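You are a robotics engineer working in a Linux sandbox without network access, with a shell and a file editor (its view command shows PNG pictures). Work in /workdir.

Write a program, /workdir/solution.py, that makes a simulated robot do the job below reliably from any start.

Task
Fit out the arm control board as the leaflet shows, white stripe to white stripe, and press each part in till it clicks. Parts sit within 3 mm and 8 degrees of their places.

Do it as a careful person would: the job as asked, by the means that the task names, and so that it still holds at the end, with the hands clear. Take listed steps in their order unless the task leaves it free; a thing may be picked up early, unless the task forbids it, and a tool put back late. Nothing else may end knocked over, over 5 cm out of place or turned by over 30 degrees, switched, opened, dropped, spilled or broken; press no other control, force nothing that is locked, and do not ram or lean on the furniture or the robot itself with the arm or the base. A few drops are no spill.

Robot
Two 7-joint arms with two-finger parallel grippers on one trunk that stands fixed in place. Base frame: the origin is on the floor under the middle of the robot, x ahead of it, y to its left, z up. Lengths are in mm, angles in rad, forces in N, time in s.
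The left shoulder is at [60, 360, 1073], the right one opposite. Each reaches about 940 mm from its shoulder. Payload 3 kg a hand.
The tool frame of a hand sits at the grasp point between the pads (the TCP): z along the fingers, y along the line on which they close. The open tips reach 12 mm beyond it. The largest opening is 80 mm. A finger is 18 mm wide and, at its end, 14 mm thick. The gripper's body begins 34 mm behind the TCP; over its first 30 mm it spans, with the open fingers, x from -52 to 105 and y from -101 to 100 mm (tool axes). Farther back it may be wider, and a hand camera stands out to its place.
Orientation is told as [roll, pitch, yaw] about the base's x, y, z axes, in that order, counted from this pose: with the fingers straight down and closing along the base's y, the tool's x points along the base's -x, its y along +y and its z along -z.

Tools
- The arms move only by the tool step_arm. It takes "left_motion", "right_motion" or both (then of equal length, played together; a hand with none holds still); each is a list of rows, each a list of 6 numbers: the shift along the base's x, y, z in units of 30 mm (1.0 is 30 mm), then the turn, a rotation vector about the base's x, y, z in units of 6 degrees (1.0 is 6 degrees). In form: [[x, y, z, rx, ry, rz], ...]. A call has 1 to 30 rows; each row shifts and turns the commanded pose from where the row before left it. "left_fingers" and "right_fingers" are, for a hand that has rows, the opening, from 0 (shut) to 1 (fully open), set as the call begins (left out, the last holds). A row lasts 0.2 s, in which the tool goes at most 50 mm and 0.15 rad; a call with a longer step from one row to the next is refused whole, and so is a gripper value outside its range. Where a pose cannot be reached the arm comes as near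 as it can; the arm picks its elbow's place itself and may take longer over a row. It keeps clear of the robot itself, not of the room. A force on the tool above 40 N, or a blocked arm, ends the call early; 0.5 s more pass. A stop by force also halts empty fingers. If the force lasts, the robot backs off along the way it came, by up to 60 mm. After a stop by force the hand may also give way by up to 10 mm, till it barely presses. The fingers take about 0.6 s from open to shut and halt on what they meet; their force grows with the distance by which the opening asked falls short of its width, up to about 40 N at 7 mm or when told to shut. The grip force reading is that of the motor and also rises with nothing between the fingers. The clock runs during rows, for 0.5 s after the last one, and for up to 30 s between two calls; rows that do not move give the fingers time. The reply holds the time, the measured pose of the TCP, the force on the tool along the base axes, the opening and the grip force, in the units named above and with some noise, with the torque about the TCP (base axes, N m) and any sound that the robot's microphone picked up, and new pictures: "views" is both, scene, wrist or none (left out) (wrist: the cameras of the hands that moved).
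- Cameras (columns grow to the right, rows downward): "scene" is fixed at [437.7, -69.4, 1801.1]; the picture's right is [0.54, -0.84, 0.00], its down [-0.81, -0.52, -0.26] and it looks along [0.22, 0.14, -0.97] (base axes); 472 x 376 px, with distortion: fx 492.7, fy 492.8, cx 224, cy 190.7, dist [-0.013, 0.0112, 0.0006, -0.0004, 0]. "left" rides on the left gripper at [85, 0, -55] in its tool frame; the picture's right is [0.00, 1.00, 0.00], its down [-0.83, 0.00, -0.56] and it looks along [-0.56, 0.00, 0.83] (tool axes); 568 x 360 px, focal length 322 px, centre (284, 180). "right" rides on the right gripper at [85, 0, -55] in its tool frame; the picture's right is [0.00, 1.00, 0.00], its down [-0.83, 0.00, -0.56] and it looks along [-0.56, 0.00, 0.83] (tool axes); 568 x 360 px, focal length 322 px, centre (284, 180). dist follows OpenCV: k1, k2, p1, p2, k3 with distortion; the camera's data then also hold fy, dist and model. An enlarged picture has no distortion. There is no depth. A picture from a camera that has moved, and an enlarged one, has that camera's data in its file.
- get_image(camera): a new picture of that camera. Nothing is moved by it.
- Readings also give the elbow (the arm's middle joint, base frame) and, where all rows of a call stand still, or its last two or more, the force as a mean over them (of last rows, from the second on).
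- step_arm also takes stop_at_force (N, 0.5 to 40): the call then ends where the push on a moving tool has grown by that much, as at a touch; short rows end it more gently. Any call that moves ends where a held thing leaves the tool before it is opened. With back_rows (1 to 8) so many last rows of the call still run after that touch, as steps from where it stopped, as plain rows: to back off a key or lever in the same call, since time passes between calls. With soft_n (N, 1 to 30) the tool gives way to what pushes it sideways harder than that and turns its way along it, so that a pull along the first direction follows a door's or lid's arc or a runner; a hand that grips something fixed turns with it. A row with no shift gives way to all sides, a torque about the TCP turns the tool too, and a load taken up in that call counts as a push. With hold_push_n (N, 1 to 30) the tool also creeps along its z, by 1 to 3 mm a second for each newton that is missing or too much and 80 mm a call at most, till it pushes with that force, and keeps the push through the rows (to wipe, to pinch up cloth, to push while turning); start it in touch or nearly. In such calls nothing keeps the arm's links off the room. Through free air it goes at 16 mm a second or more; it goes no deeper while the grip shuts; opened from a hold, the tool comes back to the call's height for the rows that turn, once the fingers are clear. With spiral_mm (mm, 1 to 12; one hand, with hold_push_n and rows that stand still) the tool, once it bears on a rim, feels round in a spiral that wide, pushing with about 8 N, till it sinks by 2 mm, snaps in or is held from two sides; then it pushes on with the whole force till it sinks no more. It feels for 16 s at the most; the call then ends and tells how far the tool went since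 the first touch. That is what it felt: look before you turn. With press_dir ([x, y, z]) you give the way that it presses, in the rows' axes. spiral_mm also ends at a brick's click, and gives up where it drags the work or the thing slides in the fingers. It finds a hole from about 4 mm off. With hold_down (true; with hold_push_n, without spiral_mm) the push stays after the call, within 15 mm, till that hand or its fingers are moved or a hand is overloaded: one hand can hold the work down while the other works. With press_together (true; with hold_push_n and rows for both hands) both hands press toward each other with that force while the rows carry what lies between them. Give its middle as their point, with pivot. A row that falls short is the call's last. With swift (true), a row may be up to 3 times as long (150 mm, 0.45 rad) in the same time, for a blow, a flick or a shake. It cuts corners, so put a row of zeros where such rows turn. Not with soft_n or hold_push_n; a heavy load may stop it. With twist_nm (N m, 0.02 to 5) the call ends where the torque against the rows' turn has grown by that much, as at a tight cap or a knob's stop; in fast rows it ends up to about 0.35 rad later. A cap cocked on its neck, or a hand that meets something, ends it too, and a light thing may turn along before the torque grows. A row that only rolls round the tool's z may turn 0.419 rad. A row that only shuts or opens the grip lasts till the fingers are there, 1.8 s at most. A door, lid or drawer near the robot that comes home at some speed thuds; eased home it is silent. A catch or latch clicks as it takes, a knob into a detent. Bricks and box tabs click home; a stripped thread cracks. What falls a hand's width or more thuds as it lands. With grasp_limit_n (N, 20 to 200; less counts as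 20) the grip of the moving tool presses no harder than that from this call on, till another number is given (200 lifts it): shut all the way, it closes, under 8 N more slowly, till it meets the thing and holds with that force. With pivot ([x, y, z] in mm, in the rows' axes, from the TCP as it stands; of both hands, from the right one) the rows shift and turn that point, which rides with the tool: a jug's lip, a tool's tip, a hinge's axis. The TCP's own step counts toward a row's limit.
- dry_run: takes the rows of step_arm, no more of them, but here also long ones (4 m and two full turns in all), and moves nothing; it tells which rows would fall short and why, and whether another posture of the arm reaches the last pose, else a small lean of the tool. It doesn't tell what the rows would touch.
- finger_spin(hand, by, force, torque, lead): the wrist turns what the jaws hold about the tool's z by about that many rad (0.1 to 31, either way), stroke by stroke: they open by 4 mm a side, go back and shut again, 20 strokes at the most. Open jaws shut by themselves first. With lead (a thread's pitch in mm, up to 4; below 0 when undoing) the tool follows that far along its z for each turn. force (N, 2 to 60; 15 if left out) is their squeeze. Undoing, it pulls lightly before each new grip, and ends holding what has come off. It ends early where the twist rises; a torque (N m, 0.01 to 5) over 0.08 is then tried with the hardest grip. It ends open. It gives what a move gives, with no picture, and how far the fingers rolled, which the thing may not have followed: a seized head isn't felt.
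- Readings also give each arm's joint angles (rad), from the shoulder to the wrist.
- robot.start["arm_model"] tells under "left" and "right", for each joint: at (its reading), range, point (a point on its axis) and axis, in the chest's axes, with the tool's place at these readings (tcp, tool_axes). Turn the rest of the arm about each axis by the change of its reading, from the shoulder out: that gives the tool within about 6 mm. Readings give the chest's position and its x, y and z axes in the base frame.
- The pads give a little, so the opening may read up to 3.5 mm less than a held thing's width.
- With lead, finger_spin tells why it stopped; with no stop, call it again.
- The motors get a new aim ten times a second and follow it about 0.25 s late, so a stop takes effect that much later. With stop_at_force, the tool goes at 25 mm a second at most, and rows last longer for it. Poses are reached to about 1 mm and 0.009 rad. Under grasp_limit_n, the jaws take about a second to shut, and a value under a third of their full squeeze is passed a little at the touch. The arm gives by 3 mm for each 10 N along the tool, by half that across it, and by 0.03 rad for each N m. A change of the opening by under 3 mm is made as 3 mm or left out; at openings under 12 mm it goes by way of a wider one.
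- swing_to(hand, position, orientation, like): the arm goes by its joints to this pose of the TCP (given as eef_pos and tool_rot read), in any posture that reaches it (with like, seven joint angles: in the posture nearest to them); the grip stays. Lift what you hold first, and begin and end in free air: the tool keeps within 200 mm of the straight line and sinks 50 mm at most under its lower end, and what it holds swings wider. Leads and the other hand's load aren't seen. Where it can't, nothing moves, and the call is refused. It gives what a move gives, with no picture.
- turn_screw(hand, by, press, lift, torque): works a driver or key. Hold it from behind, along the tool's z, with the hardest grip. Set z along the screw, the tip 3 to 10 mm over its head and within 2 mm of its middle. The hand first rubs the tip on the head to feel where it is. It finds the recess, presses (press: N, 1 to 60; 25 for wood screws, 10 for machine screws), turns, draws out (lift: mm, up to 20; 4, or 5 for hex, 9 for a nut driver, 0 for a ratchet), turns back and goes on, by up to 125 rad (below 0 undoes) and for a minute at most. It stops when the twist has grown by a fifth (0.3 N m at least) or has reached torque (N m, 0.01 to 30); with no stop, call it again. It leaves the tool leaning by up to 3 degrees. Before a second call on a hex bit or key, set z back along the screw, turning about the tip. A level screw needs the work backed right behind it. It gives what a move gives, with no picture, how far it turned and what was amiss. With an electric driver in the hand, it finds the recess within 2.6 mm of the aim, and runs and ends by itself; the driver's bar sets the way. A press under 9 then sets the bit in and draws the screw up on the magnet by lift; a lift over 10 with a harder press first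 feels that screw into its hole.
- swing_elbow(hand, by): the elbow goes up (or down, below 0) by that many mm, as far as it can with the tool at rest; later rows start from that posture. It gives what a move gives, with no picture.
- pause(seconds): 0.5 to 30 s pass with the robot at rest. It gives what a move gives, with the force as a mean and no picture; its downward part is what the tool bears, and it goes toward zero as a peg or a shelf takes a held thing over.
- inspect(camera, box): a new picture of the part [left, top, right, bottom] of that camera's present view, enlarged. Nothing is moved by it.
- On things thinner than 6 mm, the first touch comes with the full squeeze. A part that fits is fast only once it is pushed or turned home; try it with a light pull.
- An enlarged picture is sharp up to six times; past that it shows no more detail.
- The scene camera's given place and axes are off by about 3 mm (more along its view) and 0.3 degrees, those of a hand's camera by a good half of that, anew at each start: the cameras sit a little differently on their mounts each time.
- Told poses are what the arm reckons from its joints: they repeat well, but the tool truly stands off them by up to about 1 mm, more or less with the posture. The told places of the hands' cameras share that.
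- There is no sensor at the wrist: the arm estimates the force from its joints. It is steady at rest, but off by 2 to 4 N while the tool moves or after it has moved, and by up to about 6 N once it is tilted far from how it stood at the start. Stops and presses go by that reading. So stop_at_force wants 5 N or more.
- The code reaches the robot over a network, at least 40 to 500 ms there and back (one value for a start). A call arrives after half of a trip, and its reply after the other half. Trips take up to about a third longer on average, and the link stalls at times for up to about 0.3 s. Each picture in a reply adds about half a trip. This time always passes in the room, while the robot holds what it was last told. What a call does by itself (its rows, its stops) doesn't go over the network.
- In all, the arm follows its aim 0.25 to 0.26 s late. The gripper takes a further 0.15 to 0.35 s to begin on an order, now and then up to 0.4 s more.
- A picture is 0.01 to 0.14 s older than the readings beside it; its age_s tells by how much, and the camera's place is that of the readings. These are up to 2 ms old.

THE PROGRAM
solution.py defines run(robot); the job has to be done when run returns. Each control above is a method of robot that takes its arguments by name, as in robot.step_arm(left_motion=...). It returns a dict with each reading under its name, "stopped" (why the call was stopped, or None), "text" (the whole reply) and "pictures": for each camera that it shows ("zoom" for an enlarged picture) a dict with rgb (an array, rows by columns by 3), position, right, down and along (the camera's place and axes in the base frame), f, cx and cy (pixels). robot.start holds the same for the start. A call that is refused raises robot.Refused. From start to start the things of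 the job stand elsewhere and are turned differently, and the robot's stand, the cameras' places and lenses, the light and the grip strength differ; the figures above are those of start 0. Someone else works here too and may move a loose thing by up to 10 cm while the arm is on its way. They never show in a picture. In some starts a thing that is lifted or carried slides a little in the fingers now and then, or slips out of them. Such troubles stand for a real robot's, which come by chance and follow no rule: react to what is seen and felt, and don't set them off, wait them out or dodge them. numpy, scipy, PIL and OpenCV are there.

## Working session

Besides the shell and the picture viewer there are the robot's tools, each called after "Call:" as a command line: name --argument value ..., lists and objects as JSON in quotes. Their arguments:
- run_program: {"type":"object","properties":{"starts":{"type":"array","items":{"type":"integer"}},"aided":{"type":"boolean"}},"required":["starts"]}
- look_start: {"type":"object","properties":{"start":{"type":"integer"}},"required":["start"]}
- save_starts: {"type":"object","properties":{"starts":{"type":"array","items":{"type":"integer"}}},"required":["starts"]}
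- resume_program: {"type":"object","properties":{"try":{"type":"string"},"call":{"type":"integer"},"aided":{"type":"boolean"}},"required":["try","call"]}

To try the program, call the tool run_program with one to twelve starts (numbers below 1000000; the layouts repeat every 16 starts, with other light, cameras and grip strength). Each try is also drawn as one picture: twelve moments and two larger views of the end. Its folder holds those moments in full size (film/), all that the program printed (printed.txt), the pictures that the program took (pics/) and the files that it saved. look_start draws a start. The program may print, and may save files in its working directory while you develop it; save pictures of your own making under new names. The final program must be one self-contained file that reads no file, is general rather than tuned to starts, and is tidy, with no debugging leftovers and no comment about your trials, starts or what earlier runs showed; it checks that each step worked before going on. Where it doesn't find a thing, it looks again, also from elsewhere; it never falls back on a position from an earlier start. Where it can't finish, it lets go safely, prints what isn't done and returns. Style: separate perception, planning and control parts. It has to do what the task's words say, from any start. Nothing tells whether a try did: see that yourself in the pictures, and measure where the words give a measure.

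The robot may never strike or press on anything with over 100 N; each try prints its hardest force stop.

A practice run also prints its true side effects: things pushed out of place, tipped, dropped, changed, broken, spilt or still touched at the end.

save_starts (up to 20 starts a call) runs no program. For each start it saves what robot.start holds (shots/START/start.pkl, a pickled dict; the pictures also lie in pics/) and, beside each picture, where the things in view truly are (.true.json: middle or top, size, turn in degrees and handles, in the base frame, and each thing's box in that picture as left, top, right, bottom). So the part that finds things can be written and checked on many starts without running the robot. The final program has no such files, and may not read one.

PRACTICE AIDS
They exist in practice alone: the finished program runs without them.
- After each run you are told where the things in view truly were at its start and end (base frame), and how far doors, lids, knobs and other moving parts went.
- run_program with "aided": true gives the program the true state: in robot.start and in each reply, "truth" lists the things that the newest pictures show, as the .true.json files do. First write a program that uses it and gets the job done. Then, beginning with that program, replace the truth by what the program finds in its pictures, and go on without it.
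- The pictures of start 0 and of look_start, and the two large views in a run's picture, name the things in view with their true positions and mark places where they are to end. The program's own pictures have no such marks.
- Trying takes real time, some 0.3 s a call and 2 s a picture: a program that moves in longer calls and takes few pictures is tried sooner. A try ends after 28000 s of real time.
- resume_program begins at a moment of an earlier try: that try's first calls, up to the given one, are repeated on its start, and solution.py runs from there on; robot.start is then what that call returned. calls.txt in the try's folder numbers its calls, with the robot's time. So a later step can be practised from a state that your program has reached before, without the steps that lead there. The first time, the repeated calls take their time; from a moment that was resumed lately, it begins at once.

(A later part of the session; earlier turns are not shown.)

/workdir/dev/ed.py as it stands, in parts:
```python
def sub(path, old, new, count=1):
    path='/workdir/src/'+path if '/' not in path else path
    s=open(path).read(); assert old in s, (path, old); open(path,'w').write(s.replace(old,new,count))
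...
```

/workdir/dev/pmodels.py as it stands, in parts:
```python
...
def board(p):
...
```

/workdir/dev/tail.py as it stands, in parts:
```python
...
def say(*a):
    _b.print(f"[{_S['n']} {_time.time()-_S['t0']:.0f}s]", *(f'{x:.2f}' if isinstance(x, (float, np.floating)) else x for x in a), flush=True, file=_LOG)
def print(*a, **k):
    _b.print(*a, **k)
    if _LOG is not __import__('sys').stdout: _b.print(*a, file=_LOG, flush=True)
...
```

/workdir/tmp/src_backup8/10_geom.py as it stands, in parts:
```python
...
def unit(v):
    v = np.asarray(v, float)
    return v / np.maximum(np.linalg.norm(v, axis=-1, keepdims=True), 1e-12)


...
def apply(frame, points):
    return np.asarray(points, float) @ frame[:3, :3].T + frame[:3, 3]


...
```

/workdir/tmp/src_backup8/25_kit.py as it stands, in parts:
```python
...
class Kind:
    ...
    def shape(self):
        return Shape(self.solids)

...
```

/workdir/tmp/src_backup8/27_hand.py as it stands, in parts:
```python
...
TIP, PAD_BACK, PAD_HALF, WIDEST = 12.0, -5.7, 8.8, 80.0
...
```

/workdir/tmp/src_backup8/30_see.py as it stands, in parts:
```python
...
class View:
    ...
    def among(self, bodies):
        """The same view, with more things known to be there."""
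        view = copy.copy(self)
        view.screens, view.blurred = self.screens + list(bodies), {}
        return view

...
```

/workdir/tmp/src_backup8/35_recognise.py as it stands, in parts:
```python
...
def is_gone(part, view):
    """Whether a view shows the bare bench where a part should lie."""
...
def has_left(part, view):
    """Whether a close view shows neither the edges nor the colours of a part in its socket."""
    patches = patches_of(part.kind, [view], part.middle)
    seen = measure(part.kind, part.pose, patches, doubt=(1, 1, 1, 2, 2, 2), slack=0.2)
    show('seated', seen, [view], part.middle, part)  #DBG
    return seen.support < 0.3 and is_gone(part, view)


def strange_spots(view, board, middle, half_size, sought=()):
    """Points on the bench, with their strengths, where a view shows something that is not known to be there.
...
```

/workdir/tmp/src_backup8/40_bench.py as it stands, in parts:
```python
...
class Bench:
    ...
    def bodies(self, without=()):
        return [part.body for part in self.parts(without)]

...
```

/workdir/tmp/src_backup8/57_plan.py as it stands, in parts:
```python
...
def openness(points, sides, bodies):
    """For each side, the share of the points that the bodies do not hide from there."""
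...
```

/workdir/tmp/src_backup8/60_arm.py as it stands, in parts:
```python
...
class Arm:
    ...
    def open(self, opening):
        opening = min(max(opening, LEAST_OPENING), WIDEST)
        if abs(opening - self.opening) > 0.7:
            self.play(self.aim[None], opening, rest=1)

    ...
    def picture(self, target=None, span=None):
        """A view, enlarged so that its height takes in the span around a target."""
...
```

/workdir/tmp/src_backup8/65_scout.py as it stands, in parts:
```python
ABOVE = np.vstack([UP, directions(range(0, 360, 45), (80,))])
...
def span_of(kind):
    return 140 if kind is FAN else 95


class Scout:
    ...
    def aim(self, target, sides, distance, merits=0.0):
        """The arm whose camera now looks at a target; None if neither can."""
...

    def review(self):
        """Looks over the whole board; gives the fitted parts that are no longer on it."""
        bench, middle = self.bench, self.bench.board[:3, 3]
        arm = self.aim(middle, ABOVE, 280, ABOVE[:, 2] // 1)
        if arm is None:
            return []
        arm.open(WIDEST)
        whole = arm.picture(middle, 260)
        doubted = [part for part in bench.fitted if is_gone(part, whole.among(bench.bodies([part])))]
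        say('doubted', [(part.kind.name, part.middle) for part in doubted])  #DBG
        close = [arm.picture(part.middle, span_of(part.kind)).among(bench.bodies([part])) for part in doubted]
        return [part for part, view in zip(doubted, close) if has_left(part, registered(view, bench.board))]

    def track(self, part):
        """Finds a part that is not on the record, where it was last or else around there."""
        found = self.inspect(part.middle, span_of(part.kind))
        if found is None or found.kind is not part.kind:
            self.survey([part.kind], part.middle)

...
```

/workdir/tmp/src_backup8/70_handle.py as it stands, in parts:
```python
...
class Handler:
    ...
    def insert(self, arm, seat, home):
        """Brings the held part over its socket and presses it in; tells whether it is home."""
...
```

Call:
run_program --starts '[97,100,102]'

```text
start 97: the program ran to its end; ended at 86 s after 98 calls; force stops 0; side effects: none; picture: runs/043_start97/film.png
truly, at the start (base frame, mm): stepper driver middle [567.0, 124.0, 750.0], turned -144.0 degrees; motor plug middle [809.0, 308.0, 747.0], turned -37.0 degrees; stepper driver middle [505.0, 219.0, 750.0], turned 26.0 degrees; motor plug middle [508.0, 312.0, 747.0], turned 39.0 degrees; stepper driver middle [798.0, 148.0, 753.0], turned 15.0 degrees; motor plug middle [584.0, -38.0, 747.0], turned -139.0 degrees; stepper driver middle [513.0, -50.0, 750.0], turned -169.0 degrees; motor plug middle [762.0, 326.0, 747.0], turned 13.0 degrees; arming plug middle [703.0, -252.0, 747.0], turned -127.0 degrees; blade fuse middle [616.0, -237.0, 744.0], turned -170.0 degrees; blade fuse middle [614.0, 62.0, 752.0], turned 7.0 degrees; plug-in relay middle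 [767.0, -262.0, 750.0], turned 162.0 degrees; plug-in relay middle [781.0, -31.0, 758.0], turned -149.0 degrees; processor module middle [491.0, 132.0, 750.0], turned -62.0 degrees; network module middle [723.0, 170.0, 752.0], turned -82.0 degrees; cooling fan middle [672.0, 327.0, 763.0], turned 164.0 degrees
truly, at the end (base frame, mm): stepper driver middle [567.0, 124.0, 750.0], turned -144.0 degrees; motor plug middle [809.0, 308.0, 747.0], turned -37.0 degrees; stepper driver middle [505.0, 219.0, 750.0], turned 26.0 degrees; motor plug middle [508.0, 312.0, 747.0], turned 39.0 degrees; stepper driver middle [798.0, 148.0, 753.0], turned 15.0 degrees; motor plug middle [584.0, -38.0, 747.0], turned -139.0 degrees; stepper driver middle [513.0, -50.0, 750.0], turned -169.0 degrees; motor plug middle [762.0, 326.0, 747.0], turned 13.0 degrees; arming plug middle [703.0, -252.0, 747.0], turned -127.0 degrees; blade fuse middle [616.0, -237.0, 744.0], turned -170.0 degrees; blade fuse middle [614.0, 62.0, 752.0], turned 7.0 degrees; plug-in relay middle [767.0, -262.0, 750.0], turned 162.0 degrees; plug-in relay middle [781.0, -31.0, 758.0], turned -149.0 degrees; processor module middle [491.0, 132.0, 750.0], turned -62.0 degrees; network module middle [723.0, 170.0, 752.0], turned -82.0 degrees; cooling fan middle [672.0, 327.0, 763.0], turned 164.0 degrees
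whole 0.54/0.62/141 0.51/0.56/109! 0.57/0.69/232 0.53/0.77/188 0.28/0.07/-1143! 0.28/0.05/-1188! 0.27/0.01/-1284! 0.24/0.02/-1299! 0.55/0.66/-65! 0.39/0.24/-988! 0.14/0.00/-1326! 0.13/0.00/-1424! 0.19/0.00/-511! 0.29/0.00/-421! 0.26/0.22/-8094! 0.32/0.43/-238!
zoom 0.40/0.61/-10 0.41/0.67/58! 0.37/0.54/-107 0.39/0.57/-84 0.24/0.06/-1190! 0.26/0.05/-1180! 0.30/0.01/-1248! 0.21/0.03/-1308! 0.43/0.60/-501! 0.41/0.24/-990! 0.15/0.00/-1280! 0.11/0.00/-1391! 0.23/0.00/-449! 0.24/0.00/-442! 0.26/0.23/-7838! 0.33/0.48/-276!
near 0.35/0.54/-161 0.36/0.56/-144 0.40/0.59/-67 0.35/0.57/-143 0.19/0.07/-1455! 0.15/0.06/-1537! 0.11/0.05/-1579! 0.18/0.07/-1424! 0.38/0.46/-940! 0.20/0.19/-1373! 0.10/0.00/-1480! 0.11/0.00/-1488! 0.14/0.00/-522! 0.15/0.00/-523! 0.19/0.21/-8553! 0.25/0.40/-481!

start 100: the program ran to its end; ended at 106 s after 98 calls; force stops 0; side effects: none; picture: runs/043_start100/film.png
truly, at the start (base frame, mm): stepper driver middle [748.0, 14.0, 750.0], turned 36.0 degrees; motor plug middle [771.0, 120.0, 747.0], turned -106.0 degrees; stepper driver middle [558.0, -56.0, 756.0], turned 23.0 degrees; motor plug middle [726.0, 112.0, 752.0], turned -23.0 degrees; stepper driver middle [542.0, -101.0, 750.0], turned 153.0 degrees; motor plug middle [735.0, 264.0, 747.0], turned 142.0 degrees; stepper driver middle [428.0, -59.0, 750.0], turned -147.0 degrees; motor plug middle [535.0, 28.0, 747.0], turned -95.0 degrees; arming plug middle [753.0, -124.0, 747.0], turned -20.0 degrees; blade fuse middle [510.0, -130.0, 744.0], turned -78.0 degrees; blade fuse middle [437.0, -255.0, 744.0], turned 79.0 degrees; plug-in relay middle [472.0, -128.0, 750.0], turned 161.0 degrees; plug-in relay middle [728.0, -70.0, 758.0], turned -80.0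 degrees; processor module middle [630.0, -322.0, 749.0], turned -31.0 degrees; network module middle [589.0, 120.0, 752.0], turned 75.0 degrees; cooling fan middle [446.0, 88.0, 762.0], turned 167.0 degrees
truly, at the end (base frame, mm): stepper driver middle [748.0, 14.0, 750.0], turned 36.0 degrees; motor plug middle [771.0, 120.0, 747.0], turned -106.0 degrees; stepper driver middle [558.0, -56.0, 756.0], turned 23.0 degrees; motor plug middle [726.0, 112.0, 752.0], turned -23.0 degrees; stepper driver middle [542.0, -101.0, 750.0], turned 153.0 degrees; motor plug middle [735.0, 264.0, 747.0], turned 142.0 degrees; stepper driver middle [428.0, -59.0, 750.0], turned -147.0 degrees; motor plug middle [535.0, 28.0, 747.0], turned -95.0 degrees; arming plug middle [753.0, -124.0, 747.0], turned -20.0 degrees; blade fuse middle [510.0, -130.0, 744.0], turned -78.0 degrees; blade fuse middle [437.0, -255.0, 744.0], turned 79.0 degrees; plug-in relay middle [472.0, -128.0, 750.0], turned 161.0 degrees; plug-in relay middle [728.0, -70.0, 758.0], turned -80.0 degrees; processor module middle [630.0, -322.0, 749.0], turned -31.0 degrees; network module middle [589.0, 120.0, 752.0], turned 75.0 degrees; cooling fan middle [446.0, 88.0, 762.0], turned 167.0 degrees
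whole 0.51/0.71/154 0.56/0.68/205! 0.54/0.74/205 0.52/0.76/175 0.27/0.04/-1274! 0.26/0.03/-1264! 0.26/0.00/-1316! 0.21/0.02/-1347! 0.52/0.72/17! 0.37/0.22/-1086! 0.15/0.00/-1316! 0.12/0.00/-1433! 0.20/0.00/-495! 0.26/0.00/-440! 0.26/0.21/-8828! 0.30/0.48/-243!
zoom 0.39/0.55/-103 0.38/0.65/-19! 0.33/0.56/-147 0.40/0.53/-90 0.30/0.04/-1218! 0.28/0.04/-1241! 0.30/0.01/-1269! 0.22/0.03/-1316! 0.40/0.64/-483! 0.40/0.24/-1032! 0.15/0.00/-1299! 0.11/0.00/-1393! 0.22/0.00/-454! 0.23/0.00/-448! 0.26/0.21/-8572! 0.31/0.49/-294!
near 0.32/0.47/-209 0.42/0.50/-44 0.49/0.55/114 0.26/0.54/-261 0.22/0.06/-1405! 0.20/0.06/-1441! 0.16/0.05/-1579! 0.16/0.06/-1432! 0.37/0.41/-983! 0.21/0.16/-1352! 0.13/0.00/-1437! 0.12/0.00/-1473! 0.14/0.00/-563! 0.15/0.00/-565! 0.20/0.19/-8764! 0.17/0.48/-648!

start 102: the program ran to its end; ended at 99 s after 98 calls; force stops 0; side effects: none; picture: runs/043_start102/film.png
truly, at the start (base frame, mm): stepper driver middle [697.0, 311.0, 750.0], turned -108.0 degrees; motor plug middle [546.0, 333.0, 747.0], turned -109.0 degrees; stepper driver middle [378.0, 304.0, 750.0], turned -119.0 degrees; motor plug middle [399.0, 247.0, 747.0], turned -65.0 degrees; stepper driver middle [501.0, 9.0, 754.0], turned 165.0 degrees; motor plug middle [465.0, -61.0, 747.0], turned 100.0 degrees; stepper driver middle [636.0, 340.0, 749.0], turned 33.0 degrees; motor plug middle [465.0, 130.0, 747.0], turned -160.0 degrees; arming plug middle [601.0, -94.0, 752.0], turned -98.0 degrees; blade fuse middle [706.0, 36.0, 744.0], turned -68.0 degrees; blade fuse middle [421.0, 143.0, 744.0], turned -45.0 degrees; plug-in relay middle [527.0, -93.0, 756.0], turned 19.0 degrees; plug-in relay middle [692.0, -244.0, 750.0], turned 24.0 degrees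; processor module middle [479.0, -261.0, 750.0], turned -167.0 degrees; network module middle [401.0, -9.0, 750.0], turned 93.0 degrees; cooling fan middle [679.0, 158.0, 763.0], turned -18.0 degrees
truly, at the end (base frame, mm): stepper driver middle [697.0, 311.0, 750.0], turned -108.0 degrees; motor plug middle [546.0, 333.0, 747.0], turned -109.0 degrees; stepper driver middle [378.0, 304.0, 750.0], turned -119.0 degrees; motor plug middle [399.0, 247.0, 747.0], turned -65.0 degrees; stepper driver middle [501.0, 9.0, 754.0], turned 165.0 degrees; motor plug middle [465.0, -61.0, 747.0], turned 100.0 degrees; stepper driver middle [636.0, 340.0, 749.0], turned 33.0 degrees; motor plug middle [465.0, 130.0, 747.0], turned -160.0 degrees; arming plug middle [601.0, -94.0, 752.0], turned -98.0 degrees; blade fuse middle [706.0, 36.0, 744.0], turned -68.0 degrees; blade fuse middle [421.0, 143.0, 744.0], turned -45.0 degrees; plug-in relay middle [527.0, -93.0, 756.0], turned 19.0 degrees; plug-in relay middle [692.0, -244.0, 750.0], turned 24.0 degrees; processor module middle [479.0, -261.0, 750.0], turned -167.0 degrees; network module middle [401.0, -9.0, 750.0], turned 93.0 degrees; cooling fan middle [679.0, 158.0, 763.0], turned -18.0 degrees
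whole 0.56/0.63/175! 0.53/0.60/154! 0.58/0.68/241 0.56/0.72/219 0.27/0.05/-1243! 0.23/0.03/-1287! 0.26/0.01/-1285! 0.21/0.02/-1316! 0.53/0.68/59! 0.34/0.23/-1133! 0.13/0.00/-1318! 0.11/0.00/-1427! 0.19/0.00/-508! 0.27/0.00/-428! 0.29/0.24/-7744! 0.30/0.41/-273!
zoom 0.37/0.55/-106! 0.42/0.68/77! 0.36/0.53/-119 0.35/0.55/-143 0.24/0.04/-1234! 0.29/0.04/-1178! 0.29/0.02/-1258! 0.19/0.03/-1351! 0.42/0.64/-389! 0.39/0.22/-1090! 0.13/0.00/-1295! 0.10/0.00/-1386! 0.20/0.00/-467! 0.24/0.00/-442! 0.28/0.25/-7509! 0.31/0.47/-302!
near 0.34/0.39/-294! 0.32/0.43/-265! 0.29/0.48/-280! 0.23/0.44/-375! 0.23/0.06/-1350! 0.20/0.06/-1437! 0.18/0.05/-1515! 0.17/0.06/-1479! 0.31/0.36/-1335! 0.29/0.16/-1304! 0.16/0.00/-1628! 0.19/0.00/-1535! 0.17/0.00/-828! 0.14/0.00/-829! 0.24/0.19/-8656! 0.19/0.50/-594!
```

```bash
cd /workdir/dev; cat > /tmp/e.py <<'EOF'
from ed import sub
s=open('/workdir/src/65_scout.py').read()
old=s[s.index('    def review(self):'):s.index('    def track(self, part):')]
sub('65_scout.py', old, '''    def review(self):
        """Looks at each fitted part that the others do not cover; gives those that are no longer on the board."""
        arm = self.aim(self.bench.board[:3, 3], ABOVE, 280, ABOVE[:, 2] // 1)
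        if arm is None:
            return []
        arm.open(WIDEST)
        eye, lost = (arm.tool @ arm.mount)[:3, 3], []
        for part in self.bench.fitted:
            others, outline = self.bench.bodies([part]), apply(part.pose, part.kind.shape.edge_points[:60])
            say('open', part.kind.name, openness(outline, unit(eye - part.middle)[None], others + [arm.body])[0])  #DBG
            if openness(outline, unit(eye - part.middle)[None], others + [arm.body])[0] < 0.7:
                continue
            if has_left(part, arm.picture(part.middle, span_of(part.kind)).among(others)):
                lost.append(part)
        return lost

''')
sub('35_recognise.py', '''    """Whether a close view shows neither the edges nor the colours of a part in its socket."""
''', '''    """Whether a close view shows too little of a part's edges and colours for it to be in its socket."""
''')
sub('35_recognise.py', '''    return seen.support < 0.3 and is_gone(part, view)


def strange''', '''    return seen.support < 0.45 and seen.score < 100


def strange''')
EOF
PYTHONPATH=.:$PYTHONPATH python /tmp/e.py; cd ..; python dev/build.py final && python dev/lint.py; python dev/build.py dev
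```

```text
2501 lines
unused def run
undefined x top
undefined leg top
undefined limits top
undefined y top
undefined kind top
[]
2638 lines
```

Call:
run_program --starts '[104,106,107,108]'

```text
start 104: the program ran to its end; ended at 2115 s after 1315 calls; force stops 0; side effects: none; picture: runs/044_start104/film.png
truly, at the start (base frame, mm): stepper driver middle [655.0, 100.0, 750.0], turned 69.0 degrees; motor plug middle [424.0, 117.0, 747.0], turned 179.0 degrees; stepper driver middle [373.0, 120.0, 750.0], turned -11.0 degrees; motor plug middle [576.0, 260.0, 747.0], turned -137.0 degrees; stepper driver middle [466.0, -135.0, 758.0], turned -116.0 degrees; motor plug middle [478.0, 280.0, 747.0], turned -23.0 degrees; stepper driver middle [385.0, -116.0, 750.0], turned 17.0 degrees; motor plug middle [347.0, 13.0, 747.0], turned 38.0 degrees; arming plug middle [387.0, -295.0, 747.0], turned 8.0 degrees; blade fuse middle [676.0, -24.0, 744.0], turned 123.0 degrees; blade fuse middle [465.0, 72.0, 752.0], turned 10.0 degrees; plug-in relay middle [644.0, 14.0, 750.0], turned 177.0 degrees; plug-in relay middle [379.0, 74.0, 750.0], turned 28.0 degrees; processor module middle [682.0, -292.0, 750.0], turned -65.0 degrees; network module middle [660.0, -48.0, 750.0], turned 9.0 degrees; cooling fan middle [455.0, -60.0, 766.0], turned 101.0 degrees
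truly, at the end (base frame, mm): stepper driver middle [559.0, -57.0, 774.0], turned -90.0 degrees; motor plug middle [599.0, 23.0, 773.0], turned -90.0 degrees; stepper driver middle [559.0, 23.0, 774.0], turned -90.0 degrees; motor plug middle [599.0, -16.0, 773.0], turned -90.0 degrees; stepper driver middle [559.0, -17.0, 774.0], turned -90.0 degrees; motor plug middle [599.0, 64.0, 773.0], turned -90.0 degrees; stepper driver middle [559.0, 63.0, 774.0], turned -90.0 degrees; motor plug middle [599.0, -56.0, 773.0], turned -90.0 degrees; arming plug middle [599.0, -98.0, 778.0], turned -90.0 degrees; blade fuse middle [565.0, -99.0, 772.0], turned 90.0 degrees; blade fuse middle [533.0, -99.0, 772.0], turned 90.0 degrees; plug-in relay middle [501.0, -67.0, 774.0], turned 90.0 degrees; plug-in relay middle [501.0, -27.0, 774.0], turned 90.0 degrees; processor module middle [505.0, 63.0, 770.0], turned -90.0 degrees; network module middle [501.0, 18.0, 771.0], turned -90.0 degrees; cooling fan middle [559.0, 3.0, 783.0], turned 90.0 degrees
processor module at (-40, 78) on the board: the processor module slipped from the fingers
network module at (-44, 33) on the board: the part did not click
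arming plug at (54, -84) on the board: the arm was stopped on its way
arming plug at (54, -84) on the board: the arming plug slipped from the fingers

start 106: the program ran to its end; ended at 2020 s after 1257 calls; force stops 1, the hardest at 40 N; side effects: none; picture: runs/044_start106/film.png
truly, at the start (base frame, mm): stepper driver middle [623.0, 364.0, 750.0], turned -154.0 degrees; motor plug middle [360.0, 236.0, 747.0], turned 130.0 degrees; stepper driver middle [445.0, 131.0, 753.0], turned -168.0 degrees; motor plug middle [451.0, 385.0, 747.0], turned 154.0 degrees; stepper driver middle [658.0, 160.0, 750.0], turned 33.0 degrees; motor plug middle [357.0, 351.0, 747.0], turned 65.0 degrees; stepper driver middle [314.0, 278.0, 750.0], turned -141.0 degrees; motor plug middle [568.0, 382.0, 747.0], turned 50.0 degrees; arming plug middle [521.0, -41.0, 754.0], turned 140.0 degrees; blade fuse middle [417.0, -22.0, 744.0], turned 176.0 degrees; blade fuse middle [662.0, 36.0, 744.0], turned 159.0 degrees; plug-in relay middle [425.0, 24.0, 750.0], turned -51.0 degrees; plug-in relay middle [650.0, 90.0, 750.0], turned 81.0 degrees; processor module middle [324.0, -102.0, 750.0], turned -49.0 degrees; network module middle [322.0, 61.0, 750.0], turned 14.0 degrees; cooling fan middle [377.0, 148.0, 763.0], turned 11.0 degrees
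truly, at the end (base frame, mm): stepper driver middle [559.0, 43.0, 774.0], turned -90.0 degrees; motor plug middle [599.0, 83.0, 773.0], turned -90.0 degrees; stepper driver middle [559.0, 163.0, 774.0], turned -90.0 degrees; motor plug middle [599.0, 123.0, 773.0], turned -90.0 degrees; stepper driver middle [559.0, 83.0, 774.0], turned -90.0 degrees; motor plug middle [599.0, 43.0, 773.0], turned -90.0 degrees; stepper driver middle [559.0, 123.0, 774.0], turned -90.0 degrees; motor plug middle [599.0, 163.0, 773.0], turned -90.0 degrees; arming plug middle [599.0, 1.0, 778.0], turned -90.0 degrees; blade fuse middle [565.0, 1.0, 772.0], turned 90.0 degrees; blade fuse middle [533.0, 1.0, 772.0], turned 90.0 degrees; plug-in relay middle [502.0, 33.0, 774.0], turned 90.0 degrees; plug-in relay middle [501.0, 73.0, 774.0], turned 90.0 degrees; processor module middle [505.0, 163.0, 771.0], turned -91.0 degrees; network module middle [501.0, 118.0, 770.0], turned -90.0 degrees; cooling fan middle [559.0, 103.0, 783.0], turned 90.0 degrees
motor plug at (54, -42) on the board: the arm was stopped on its way
motor plug at (54, -42) on the board: the motor plug slipped from the fingers
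motor plug at (54, -42) on the board: the part did not click
motor plug at (54, -42) on the board: the part did not click
motor plug at (54, -42) on the board: the part did not click
purple stepper driver at (14, -42) on the board: the fingers did not close on the part

start 107: the program ran to its end; ended at 1748 s after 1141 calls; force stops 0; side effects: none; picture: runs/044_start107/film.png
truly, at the start (base frame, mm): stepper driver middle [806.0, 231.0, 750.0], turned -28.0 degrees; motor plug middle [805.0, -112.0, 747.0], turned -165.0 degrees; stepper driver middle [677.0, 225.0, 750.0], turned 86.0 degrees; motor plug middle [487.0, 162.0, 747.0], turned 175.0 degrees; stepper driver middle [594.0, -78.0, 752.0], turned 174.0 degrees; motor plug middle [631.0, 231.0, 747.0], turned 115.0 degrees; stepper driver middle [568.0, -157.0, 750.0], turned -118.0 degrees; motor plug middle [485.0, 65.0, 747.0], turned 85.0 degrees; arming plug middle [794.0, -183.0, 750.0], turned 123.0 degrees; blade fuse middle [470.0, -7.0, 744.0], turned 3.0 degrees; blade fuse middle [796.0, -343.0, 744.0], turned 48.0 degrees; plug-in relay middle [815.0, 5.0, 750.0], turned -47.0 degrees; plug-in relay middle [630.0, -374.0, 749.0], turned -88.0 degrees; processor module middle [563.0, -345.0, 754.0], turned 42.0 degrees; network module middle [684.0, -372.0, 749.0], turned 59.0 degrees; cooling fan middle [550.0, 35.0, 763.0], turned -93.0 degrees
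truly, at the end (base frame, mm): stepper driver middle [709.0, -107.0, 774.0], turned -90.0 degrees; motor plug middle [749.0, -106.0, 773.0], turned -90.0 degrees; stepper driver middle [709.0, -27.0, 774.0], turned -90.0 degrees; motor plug middle [749.0, -27.0, 773.0], turned -90.0 degrees; stepper driver middle [709.0, -67.0, 774.0], turned -90.0 degrees; motor plug middle [749.0, 14.0, 773.0], turned -90.0 degrees; stepper driver middle [709.0, 13.0, 774.0], turned -90.0 degrees; motor plug middle [749.0, -66.0, 773.0], turned -90.0 degrees; arming plug middle [749.0, -149.0, 778.0], turned -90.0 degrees; blade fuse middle [715.0, -148.0, 772.0], turned 90.0 degrees; blade fuse middle [683.0, -148.0, 772.0], turned 90.0 degrees; plug-in relay middle [651.0, -117.0, 773.0], turned -90.0 degrees; plug-in relay middle [651.0, -77.0, 773.0], turned 90.0 degrees; processor module middle [655.0, 13.0, 771.0], turned -90.0 degrees; network module middle [651.0, -32.0, 770.0], turned -90.0 degrees; cooling fan middle [709.0, -47.0, 783.0], turned -90.0 degrees

start 108: the program ran to its end; ended at 1880 s after 1109 calls; force stops 0; side effects: none; picture: runs/044_start108/film.png
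truly, at the start (base frame, mm): stepper driver middle [510.0, 65.0, 758.0], turned 29.0 degrees; motor plug middle [645.0, 309.0, 747.0], turned -141.0 degrees; stepper driver middle [412.0, 146.0, 750.0], turned 180.0 degrees; motor plug middle [722.0, 189.0, 747.0], turned 164.0 degrees; stepper driver middle [455.0, 125.0, 750.0], turned 115.0 degrees; motor plug middle [401.0, 214.0, 747.0], turned 12.0 degrees; stepper driver middle [459.0, -74.0, 750.0], turned -57.0 degrees; motor plug middle [709.0, 316.0, 747.0], turned 166.0 degrees; arming plug middle [649.0, -241.0, 747.0], turned -74.0 degrees; blade fuse middle [531.0, -254.0, 744.0], turned 96.0 degrees; blade fuse middle [385.0, -68.0, 744.0], turned -103.0 degrees; plug-in relay middle [717.0, -188.0, 754.0], turned 128.0 degrees; plug-in relay middle [700.0, -251.0, 750.0], turned -88.0 degrees; processor module middle [494.0, -10.0, 753.0], turned -131.0 degrees; network module middle [402.0, 33.0, 753.0], turned 145.0 degrees; cooling fan middle [647.0, -94.0, 763.0], turned 11.0 degrees
truly, at the end (base frame, mm): stepper driver middle [609.0, -7.0, 774.0], turned -90.0 degrees; motor plug middle [649.0, 33.0, 773.0], turned -90.0 degrees; stepper driver middle [609.0, 113.0, 774.0], turned -90.0 degrees; motor plug middle [649.0, -6.0, 773.0], turned -90.0 degrees; stepper driver middle [609.0, 33.0, 774.0], turned -90.0 degrees; motor plug middle [649.0, 113.0, 773.0], turned -90.0 degrees; stepper driver middle [609.0, 73.0, 774.0], turned -90.0 degrees; motor plug middle [649.0, 73.0, 773.0], turned -90.0 degrees; arming plug middle [649.0, -49.0, 778.0], turned -90.0 degrees; blade fuse middle [615.0, -49.0, 772.0], turned 90.0 degrees; blade fuse middle [583.0, -49.0, 772.0], turned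 90.0 degrees; plug-in relay middle [551.0, 23.0, 773.0], turned 90.0 degrees; plug-in relay middle [551.0, -17.0, 773.0], turned -90.0 degrees; processor module middle [555.0, 113.0, 771.0], turned -90.0 degrees; network module middle [551.0, 68.0, 770.0], turned -90.0 degrees; cooling fan middle [609.0, 53.0, 783.0], turned -90.0 degrees
purple stepper driver at (14, -42) on the board: the fingers did not close on the part
arming plug at (54, -84) on the board: the arm was stopped on its way
arming plug at (54, -84) on the board: the arming plug slipped from the fingers
```

```bash
cd /workdir; for n in 104 106 107 108; do echo == $n; awk '/\] open /{f=1} f' runs/044_start$n/log.txt | sed -E 's/^\[[0-9]+ [0-9]+s\] //; s/\[[^]]*\]//g; s/riv.*//' | python -c "
import sys,re
o=[]
for l in sys.stdin:
    if l.startswith('open'): o.append(l.split()[1][:4]+':'+l.split()[-1])
    elif l.startswith('seated'):
        m=re.search(r'sc (-?\d+) sup ([\d.]+)',l); o[-1]+=f'({m[2]},{m[1]})'
print(*o)"; done; grep -n "did not click\|stopped on its way\|did not close\|  >>" runs/044_start106/log.txt | cut -c1-260 | grep -v "heard: *\(a \)\?\(snap\|click\)" | head -40
```

```text
== 104
moto:1.00(0.74,606) moto:1.00(0.78,558) moto:1.00(0.77,429) moto:1.00(0.78,576) purp:d(0.63,1121) purp:d red:d purp:d(0.64,1034) proc:1.00(0.70,978) netw:1.00(0.69,1147) rela:1.00(0.79,1069) rela:1.00(0.69,1016) 10:1.00(0.66,334) 15:1.00(0.63,347) fan:0.85(0.84,2152) armi:1.00(0.64,493)
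== 106
moto:1.00(0.75,629) moto:1.00(0.78,570) moto:1.00(0.77,450) moto:1.00(0.78,548) purp:d(0.62,1094) purp:d red:d purp:d(0.63,992) proc:1.00(0.69,944) netw:1.00(0.67,1201) rela:0.98(0.78,1085) rela:1.00(0.73,1078) 10:1.00(0.67,364) 15:1.00(0.65,363) fan:0.88(0.83,2379) armi:1.00(0.64,530)
== 107
moto:1.00(0.71,580) moto:1.00(0.73,441) moto:1.00(0.72,429) moto:1.00(0.71,450) purp:d(0.72,1495) purp:d red:d purp:d(0.66,1160) proc:1.00(0.69,967) netw:1.00(0.70,1178) rela:0.95(0.77,1096) rela:1.00(0.66,1002) 10:1.00(0.69,377) 15:1.00(0.61,331) fan:0.80(0.80,2429) armi:1.00(0.61,525)
== 108
moto:1.00(0.74,624) moto:1.00(0.78,582) moto:1.00(0.76,480) moto:1.00(0.76,519) purp:d(0.64,1207) purp:d red:d purp:d(0.70,1142) proc:1.00(0.70,979) netw:1.00(0.68,1127) rela:0.97(0.82,1165) rela:1.00(0.73,1068) 10:1.00(0.64,307) 15:1.00(0.58,276) fan:0.90(0.84,2497) armi:1.00(0.62,545)
134:[349 516s]   >> stopped in row 27 (right hand): the held thing left the tool | heard: thud
136:motor plug at (54, -42) on the board: the arm was stopped on its way
166:motor plug at (54, -42) on the board: the part did not click
179:motor plug at (54, -42) on the board: the part did not click
192:motor plug at (54, -42) on the board: the part did not click
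300:[738 1475s]   >> stopped in row 6 (left hand): the force on the tool changed by as much as was asked | 
305:purple stepper driver at (14, -42) on the board: the fingers did not close on the part
```

```bash
cd /workdir; sed -n 128,215p runs/044_start106/log.txt | cut -c1-220; grep -n "push" runs/044_start106/log.txt | awk '{print}' | tail -3;  grep -n ">>" runs/044_start106/log.txt | grep -i "40\|above\|force" | cut -c1-250
```

```text
[341 493s] confirm 1 motor plug [357.  350.9 747.6] sc 1900 sup 0.75 like 0.86 riv 0.00 moved [-0.4 -0.3 -0.2] 1deg 
[343 497s] approach left 0.67 [-1.4  1.7  3.6] [inf 0.5 1.  1.5 2. ]
[344 499s] closed 21.30 width 22.00 [-1.8  1.9  3.6]
[346 503s] examine 1 motor plug [356.9 350.9 794.3] sc 1431 sup 0.75 like 0.83 riv 0.00 moved [-0.1 -0.  -0.1] 1deg 
[346 504s] draw in 70.00 [349.6 354.7 801.6]
[347 507s] PASS right 1.07 [515.4  25.4 872.6]
[349 516s]   >> stopped in row 27 (right hand): the held thing left the tool | heard: thud
[349 516s] short right 0.50 0.13 [-0.4  1.1  1.   1.7  0.2  1.2 -2.1] [521.3  20.2 872.1]
motor plug at (54, -42) on the board: the arm was stopped on its way
[358 526s] spot False 0.16 [596.3  47.8 778.4]
[364 535s] inspect none at [596.3  47.8 778.4]
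[364 535s] spot True 0.56 [535.4  74.2 771.6]
[370 544s] inspect 2 motor plug [534.8  73.4 773.9] sc 1411 sup 0.70 like 0.87 riv 0.81  
motor plug at (54, -42) on the board: the motor plug slipped from the fingers
[370 548s] PICK left motor plug [534.8  73.4 773.9] cost 1.92  area 55.64 lean 0.83
[376 561s] confirm 1 motor plug [534.5  73.4 773.9] sc 730 sup 0.69 like 0.89 riv 0.00 moved [-0.2 -0.  -0. ] 1deg 
[379 568s] approach left 0.11 [-1.7 -0.2  0.2] [0.  0.5 1.  1.5 2. ]
[380 569s] closed 9.60 width 10.00 [-1.7 -0.4  0.2]
[382 577s] examine 1 motor plug [533.3  73.7 818.3] sc 234 sup 0.44 like 0.56 riv 0.00 moved [-1.1  0.7 -2.2] 9deg 
[382 577s] draw in 0.00 [525.9  76.  823. ]
[382 577s] PASS left 1.21 [515.4  25.4 872.6]
[389 598s] examine 2 motor plug [516.2  16.2 873.7] sc 1246 sup 0.68 like 0.64 riv 1.00 moved [-0.3 -4.3 -0.2] 180deg 
[389 598s] takes 325 [1.2] [87.9] planned 0.91 67.76
[396 615s] take left 0.84 closed 9.30 width 10.00 [-2.3  4.3  2. ] [-4.4 -0.9  1. ]
[398 620s] INSERT right motor plug at (54, -42) on the board
[400 626s] swing left [-1.7  0.3  1.1  2.1 -0.3  1.  -0.4] [ 520.1  699.4 1009.8]
[401 630s] swung [-0.7  0.1  0.1  2.1 -0.   0.9 -0.6] [ 520.   699.6 1010.2]
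[407 644s] examine 2 motor plug [600.1  42.6 809.8] sc 1536 sup 0.66 like 0.76 riv 0.00 moved [ 0.8 -0.4 -0.1] 0deg 
[407 644s] hover off [ 0.7  0.  26.7] 0.41
[415 661s] examine 2 motor plug [599.   42.8 783.3] sc 1109 sup 0.69 like 0.78 riv 0.00 moved [-0.3  0.1  0.2] 0deg 
[415 661s] hover off [-0.3  0.4  0.3] 0.17
[422 678s]    push [ 0.1 -0.1  5.8] [-5.2 -2.2 14.8] 9.3
[423 681s]    wiggle [-0.  -0.2  5.8] [-5.6 -1.8 23.4]
[424 687s]    push [0.1 0.2 5.7] [-4.3 -0.4 22.6] 9.3
[425 690s]    push [0.1 0.2 5.7] [-6.2 -2.5 31.8] 9.3
[426 692s]    push [-0.1  0.1  5.7] [-1.4  0.4 32.4] 9.3
[427 695s]    push [-0.1  0.1  5.6] [-2.7 -0.3 36.1] 9.3
[428 698s]    eased [ 0.2 -0.2  5.8] [ 0.2 -0.3  2.1]
motor plug at (54, -42) on the board: the part did not click
[429 702s] INSERT right motor plug at (54, -42) on the board
[435 713s] examine 2 motor plug [599.7  43.3 810.9] sc 1566 sup 0.66 like 0.74 riv 0.00 moved [0.1 0.  0.1] 1deg 
[435 713s] hover off [ 0.5  0.9 27.9] 0.82
[442 726s] examine 2 motor plug [599.1  42.3 783.1] sc 1102 sup 0.70 like 0.76 riv 0.00 moved [-0.  -0.1 -0.2] 0deg 
[442 726s] hover off [-0.3 -0.1  0. ] 0.22
[445 737s]    push [-0.1 -0.3  5.9] [-5.  -2.9 14.9] 9.3
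[446 740s]    wiggle [-0.2 -0.3  5.8] [-4.4 -2.2 21.6]
[447 746s]    push [-0.3  0.2  5.8] [ 0.7  1.7 19.5] 9.3
[448 749s]    push [-0.1  0.2  5.8] [-6.5 -3.  30.6] 9.3
[449 751s]    push [-0.2  0.2  5.8] [-3.2 -1.5 32.5] 9.3
[450 753s]    push [-0.3  0.1  5.8] [-1.6  0.4 34.9] 9.3
[451 757s]    eased [-0.1 -0.3  6.6] [4.3 2.  1.1]
motor plug at (54, -42) on the board: the part did not click
[452 761s] INSERT right motor plug at (54, -42) on the board
[458 772s] examine 2 motor plug [599.3  41.9 810.9] sc 1591 sup 0.66 like 0.77 riv 0.00 moved [-0.2 -0.   0. ] 0deg 
[458 772s] hover off [-0.  -0.5 27.9] 0.44
[466 787s] examine 2 motor plug [600.3  42.7 783.4] sc 1152 sup 0.71 like 0.78 riv 0.00 moved [0.2 0.1 0.3] 0deg 
[466 787s] hover off [0.9 0.2 0.4] 0.27
[473 803s]    push [0.1 0.4 6.3] [-3.9 -2.7 14.3] 9.3
[474 806s]    wiggle [-0.   0.3  6.3] [-4.8 -2.6 22.6]
[475 812s]    push [0.1 0.6 6.2] [-5.4 -0.6 21.5] 9.3
[476 815s]    push [0.1 0.6 6.2] [-5.  -2.2 29.7] 9.3
[477 817s]    push [-0.   0.5  6.2] [-3.2 -0.5 32.1] 9.3
[478 819s]    push [-0.1  0.5  6.2] [-2.1 -0.9 35.3] 9.3
[479 822s]    eased [0.1 0.5 6.6] [ 1.9 -0.5  0.6]
motor plug at (54, -42) on the board: the part did not click
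[480 825s] PUT DOWN right
[486 839s] clings 1 motor plug [ 434.5 -126.6  807.4] sc -1060 sup 0.05 like 0.02 riv -1077.72 moved [ 4.   4.6 -3.5] 104deg 
[492 848s] inspect 2 motor plug [ 430.  -118.9  767. ] sc 2247 sup 0.72 like 0.61 riv 0.97  
[495 857s] inspect 3 motor plug [ 430.  -118.7  766.9] sc 3584 sup 0.66 like 0.56 riv 0.98  
[498 866s] inspect 4 motor plug [ 429.9 -118.7  766.8] sc 4751 sup 0.66 like 0.61 riv 0.98  
[498 868s] PICK left motor plug [ 429.9 -118.7  767.3] cost 0.94  area 123.20 lean 14.86
[505 885s] confirm 1 motor plug [ 430.7 -118.7  767.3] sc 1090 sup 0.68 like 0.70 riv 0.00 moved [ 0.7 -0.   0. ] 1deg 
[511 893s] approach left 1.33 [ 0.3  0.3 -0.5] [0.  0.5 1.  1.5 2. ]
[512 895s] closed 9.30 width 10.00 [ 0.3  0.3 -0.5]
[514 900s] examine 1 motor plug [ 431.7 -118.6  814.2] sc 1099 sup 0.73 like 0.85 riv 0.00 moved [ 1. -0.  0.] 0deg 
[514 900s] draw in 0.00 [ 431.  -118.2  823. ]
[514 900s] INSERT left motor plug at (54, -42) on the board
[520 920s] examine 2 motor plug [600.4  42.3 809.5] sc 1184 sup 0.66 like 0.82 riv 0.00 moved [ 1.  -0.8  0.3] 0deg 
[520 920s] hover off [ 1.1 -0.  26.5] 0.74
[524 932s] examine 2 motor plug [599.3  42.6 782.9] sc 756 sup 0.68 like 0.80 riv 0.00 moved [-0.1  0.1 -0.3] 0deg 
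[524 932s] hover off [-0.1  0.1 -0.1] 0.27
[527 941s]    push [-0.1 -0.2  3.3] [-2.9  0.  10.5] 9.3
[528 943s]   >> None | heard: snap
[528 943s]    push [ 0.  -0.2 -0.2] [-0.7  0.7 11.5] 9.3
[529 945s]    eased [ 0.  -0.2 -0.1] [ 1.  -0.2  1. ]
[532 950s] seated 1 motor plug [599.4  42.1 774.2] sc 605 sup 0.74 like 0.88 riv 0.00 moved [-0.  -0.3  0.2] 1deg 
[532 955s] PICK left purple stepper driver [445.4 131.6 753.7] cost 4.35  area 9.09 lean 3.11
[536 967s] confirm 1 purple ste [445.5 131.4 753.7] sc 2053 sup 0.71 like 0.81 riv 0.00 moved [ 0.1 -0.2 -0.1] 0deg 
501:[1228 2560s]    push [-0.1  0.3  4.3] [-1.8 -1.9 10. ] 9.3
502:[1229 2562s]    push [-0.1 -0.   2.3] [-4.8 -4.8 16. ] 9.3
504:[1230 2564s]    push [-0.  -0.  -0.6] [-0.6 -2.6 18.8] 9.3
259:[640 1216s]   >> None | heard: snap
300:[738 1475s]   >> stopped in row 6 (left hand): the force on the tool changed by as much as was asked | 
342:[831 1686s]   >> stopped in row 5 (left hand): the force on the tool passed its limit at 40 N (the readings are from after the stop) | heard: snap
404:[971 2058s]   >> None | heard: snap
```

```bash
cd /workdir; grep -H " examine " runs/0[2-4]*/log.txt | python -c "
import sys,re
n=0
for l in sys.stdin:
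    n+=1
    m=re.search(r'(\d+)deg',l)
    if m and int(m[1])>40: print(l.rstrip()[5:200])
print(n)
" | tail -50; grep -c "did not click" runs/0[2-4]*/printed.txt | grep -v ":0"
```

```text
020_start28/log.txt:[451 770s] examine 1 purple ste [510.2  66.3 805.7] sc 886 sup 0.51 like 0.65 riv 0.99 moved [0.2 0.9 1.8] 180deg | true stepper  [ 0.2  0.3 -0.3] tilt 97/97
020_start28/log.txt:[456 782s] examine 2 purple ste [564.7   7.7 874.8] sc 2037 sup 0.61 like 0.64 riv 0.82 moved [-1.3  1.3  0. ] 180deg | true stepper  [-1.3 -0.3  0.8] tilt 75/75
024_start42/log.txt:[1090 1725s] examine 1 arming plu [517.7 -44.5 802.5] sc 755 sup 0.55 like 0.73 riv 1.00 moved [-2.  -3.6  2.7] 177deg | true arming p [0.7 1.5 1.5] tilt 43/44
024_start49/log.txt:[674 974s] examine 1 network mo [725.2 171.  800.9] sc 1550 sup 0.57 like 0.53 riv 0.95 moved [1.6 0.5 1. ] 180deg | true network  [ 1.2 -0.   0.9] tilt 89/90
024_start49/log.txt:[681 986s] examine 2 network mo [587.8   8.5 872.3] sc 2325 sup 0.60 like 0.68 riv 0.58 moved [ 1.6 -1.  -0.6] 180deg | true network  [-0.2 -0.5  0.3] tilt 66/65
029_start50/log.txt:[616 985s] examine 2 processor  [485.2  12.5 874.4] sc 3044 sup 0.65 like 0.76 riv 0.56 moved [ 0.5 -0.2  1.3] 180deg | true processo [1.2 0.5 1.4] tilt 89/89
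029_start52/log.txt:[353 517s] examine 1 motor plug [725.  113.9 801.4] sc 892 sup 0.74 like 0.76 riv 0.79 moved [0.5 2.1 2.9] 180deg | true motor pl [ 0.  -1.1  2.4] tilt 64/56
029_start58/log.txt:[907 1398s] examine 1 15 A fuse [659.6  37.7 790. ] sc 123 sup 0.37 like 0.64 riv 0.59 moved [-2.2  1.6 -2.1] 139deg | true blade fu [-2.4  1.7 -3. ] tilt 89/87
031_start64/log.txt:[410 547s] examine 1 motor plug [503.8 241.6 792.6] sc 732 sup 0.55 like 0.81 riv 0.71 moved [-1.9  1.5 -0.5] 166deg | true motor pl [-2.2  0.6 -0.4] tilt 102/90
031_start64/log.txt:[435 591s] examine 2 motor plug [586.    6.6 876.3] sc 1880 sup 0.71 like 0.77 riv 0.68 moved [-1.3  0.4  2.6] 168deg | true motor pl [ 0.  -0.4  0.3] tilt 62/62
037_start55/log.txt:[499 702s] examine 1 motor plug [559.8  78.8 798.6] sc -399 sup 0.18 like 0.00 riv -419.88 moved [-1.8  4.1  3. ] 172deg | true motor pl [ 6.8 16.8 46.6] tilt 78/89
037_start56/log.txt:[1243 1637s] examine 1 fan [453.4 -45.3 781.9] sc 1952 sup 0.38 like 0.86 riv 0.64 moved [ -1.6  15.  -11.9] 128deg | true cooling  [-1.6 22.7 15.9] tilt 133/6
037_start57/log.txt:[897 1383s] examine 1 purple ste [ 612.5 -136.4  823.8] sc 1258 sup 0.63 like 0.67 riv 0.96 moved [2.1 0.7 2.8] 167deg | true stepper  [ 0.5 -1.4  0.8] tilt 111/111
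044_start106/log.txt:[389 598s] examine 2 motor plug [516.2  16.2 873.7] sc 1246 sup 0.68 like 0.64 riv 1.00 moved [-0.3 -4.3 -0.2] 180deg
044_start106/log.txt:[1042 2230s] examine 1 15 A fuse [660.4  36.8 790. ] sc 353 sup 0.52 like 0.76 riv 0.84 moved [-1.1 -0.  -1.3] 155deg
3475
runs/020_start29/printed.txt:2
runs/024_start47/printed.txt:2
runs/031_start49/printed.txt:1
runs/034_start80/printed.txt:2
runs/041_start96/printed.txt:1
runs/044_start104/printed.txt:1
runs/044_start106/printed.txt:3
```

```bash
cd /workdir; python - <<'EOF'
import cv2,numpy as np
d='runs/044_start106/dbg/'
ims=[cv2.imread(d+f) for f in ('0370_inspect.jpg','0389_examine.jpg','0415_examine.jpg')]
a=cv2.imread(d+'0382_examine.jpg'); b=cv2.imread(d+'0376_confirm.jpg')
ims.insert(1,np.hstack([b,a]))
w=max(i.shape[1] for i in ims)
cv2.imwrite('tmp/a.png',np.vstack([np.pad(i,((0,0),(0,w-i.shape[1]),(0,0))) for i in ims]))
EOF
```

```text
(no output)
```

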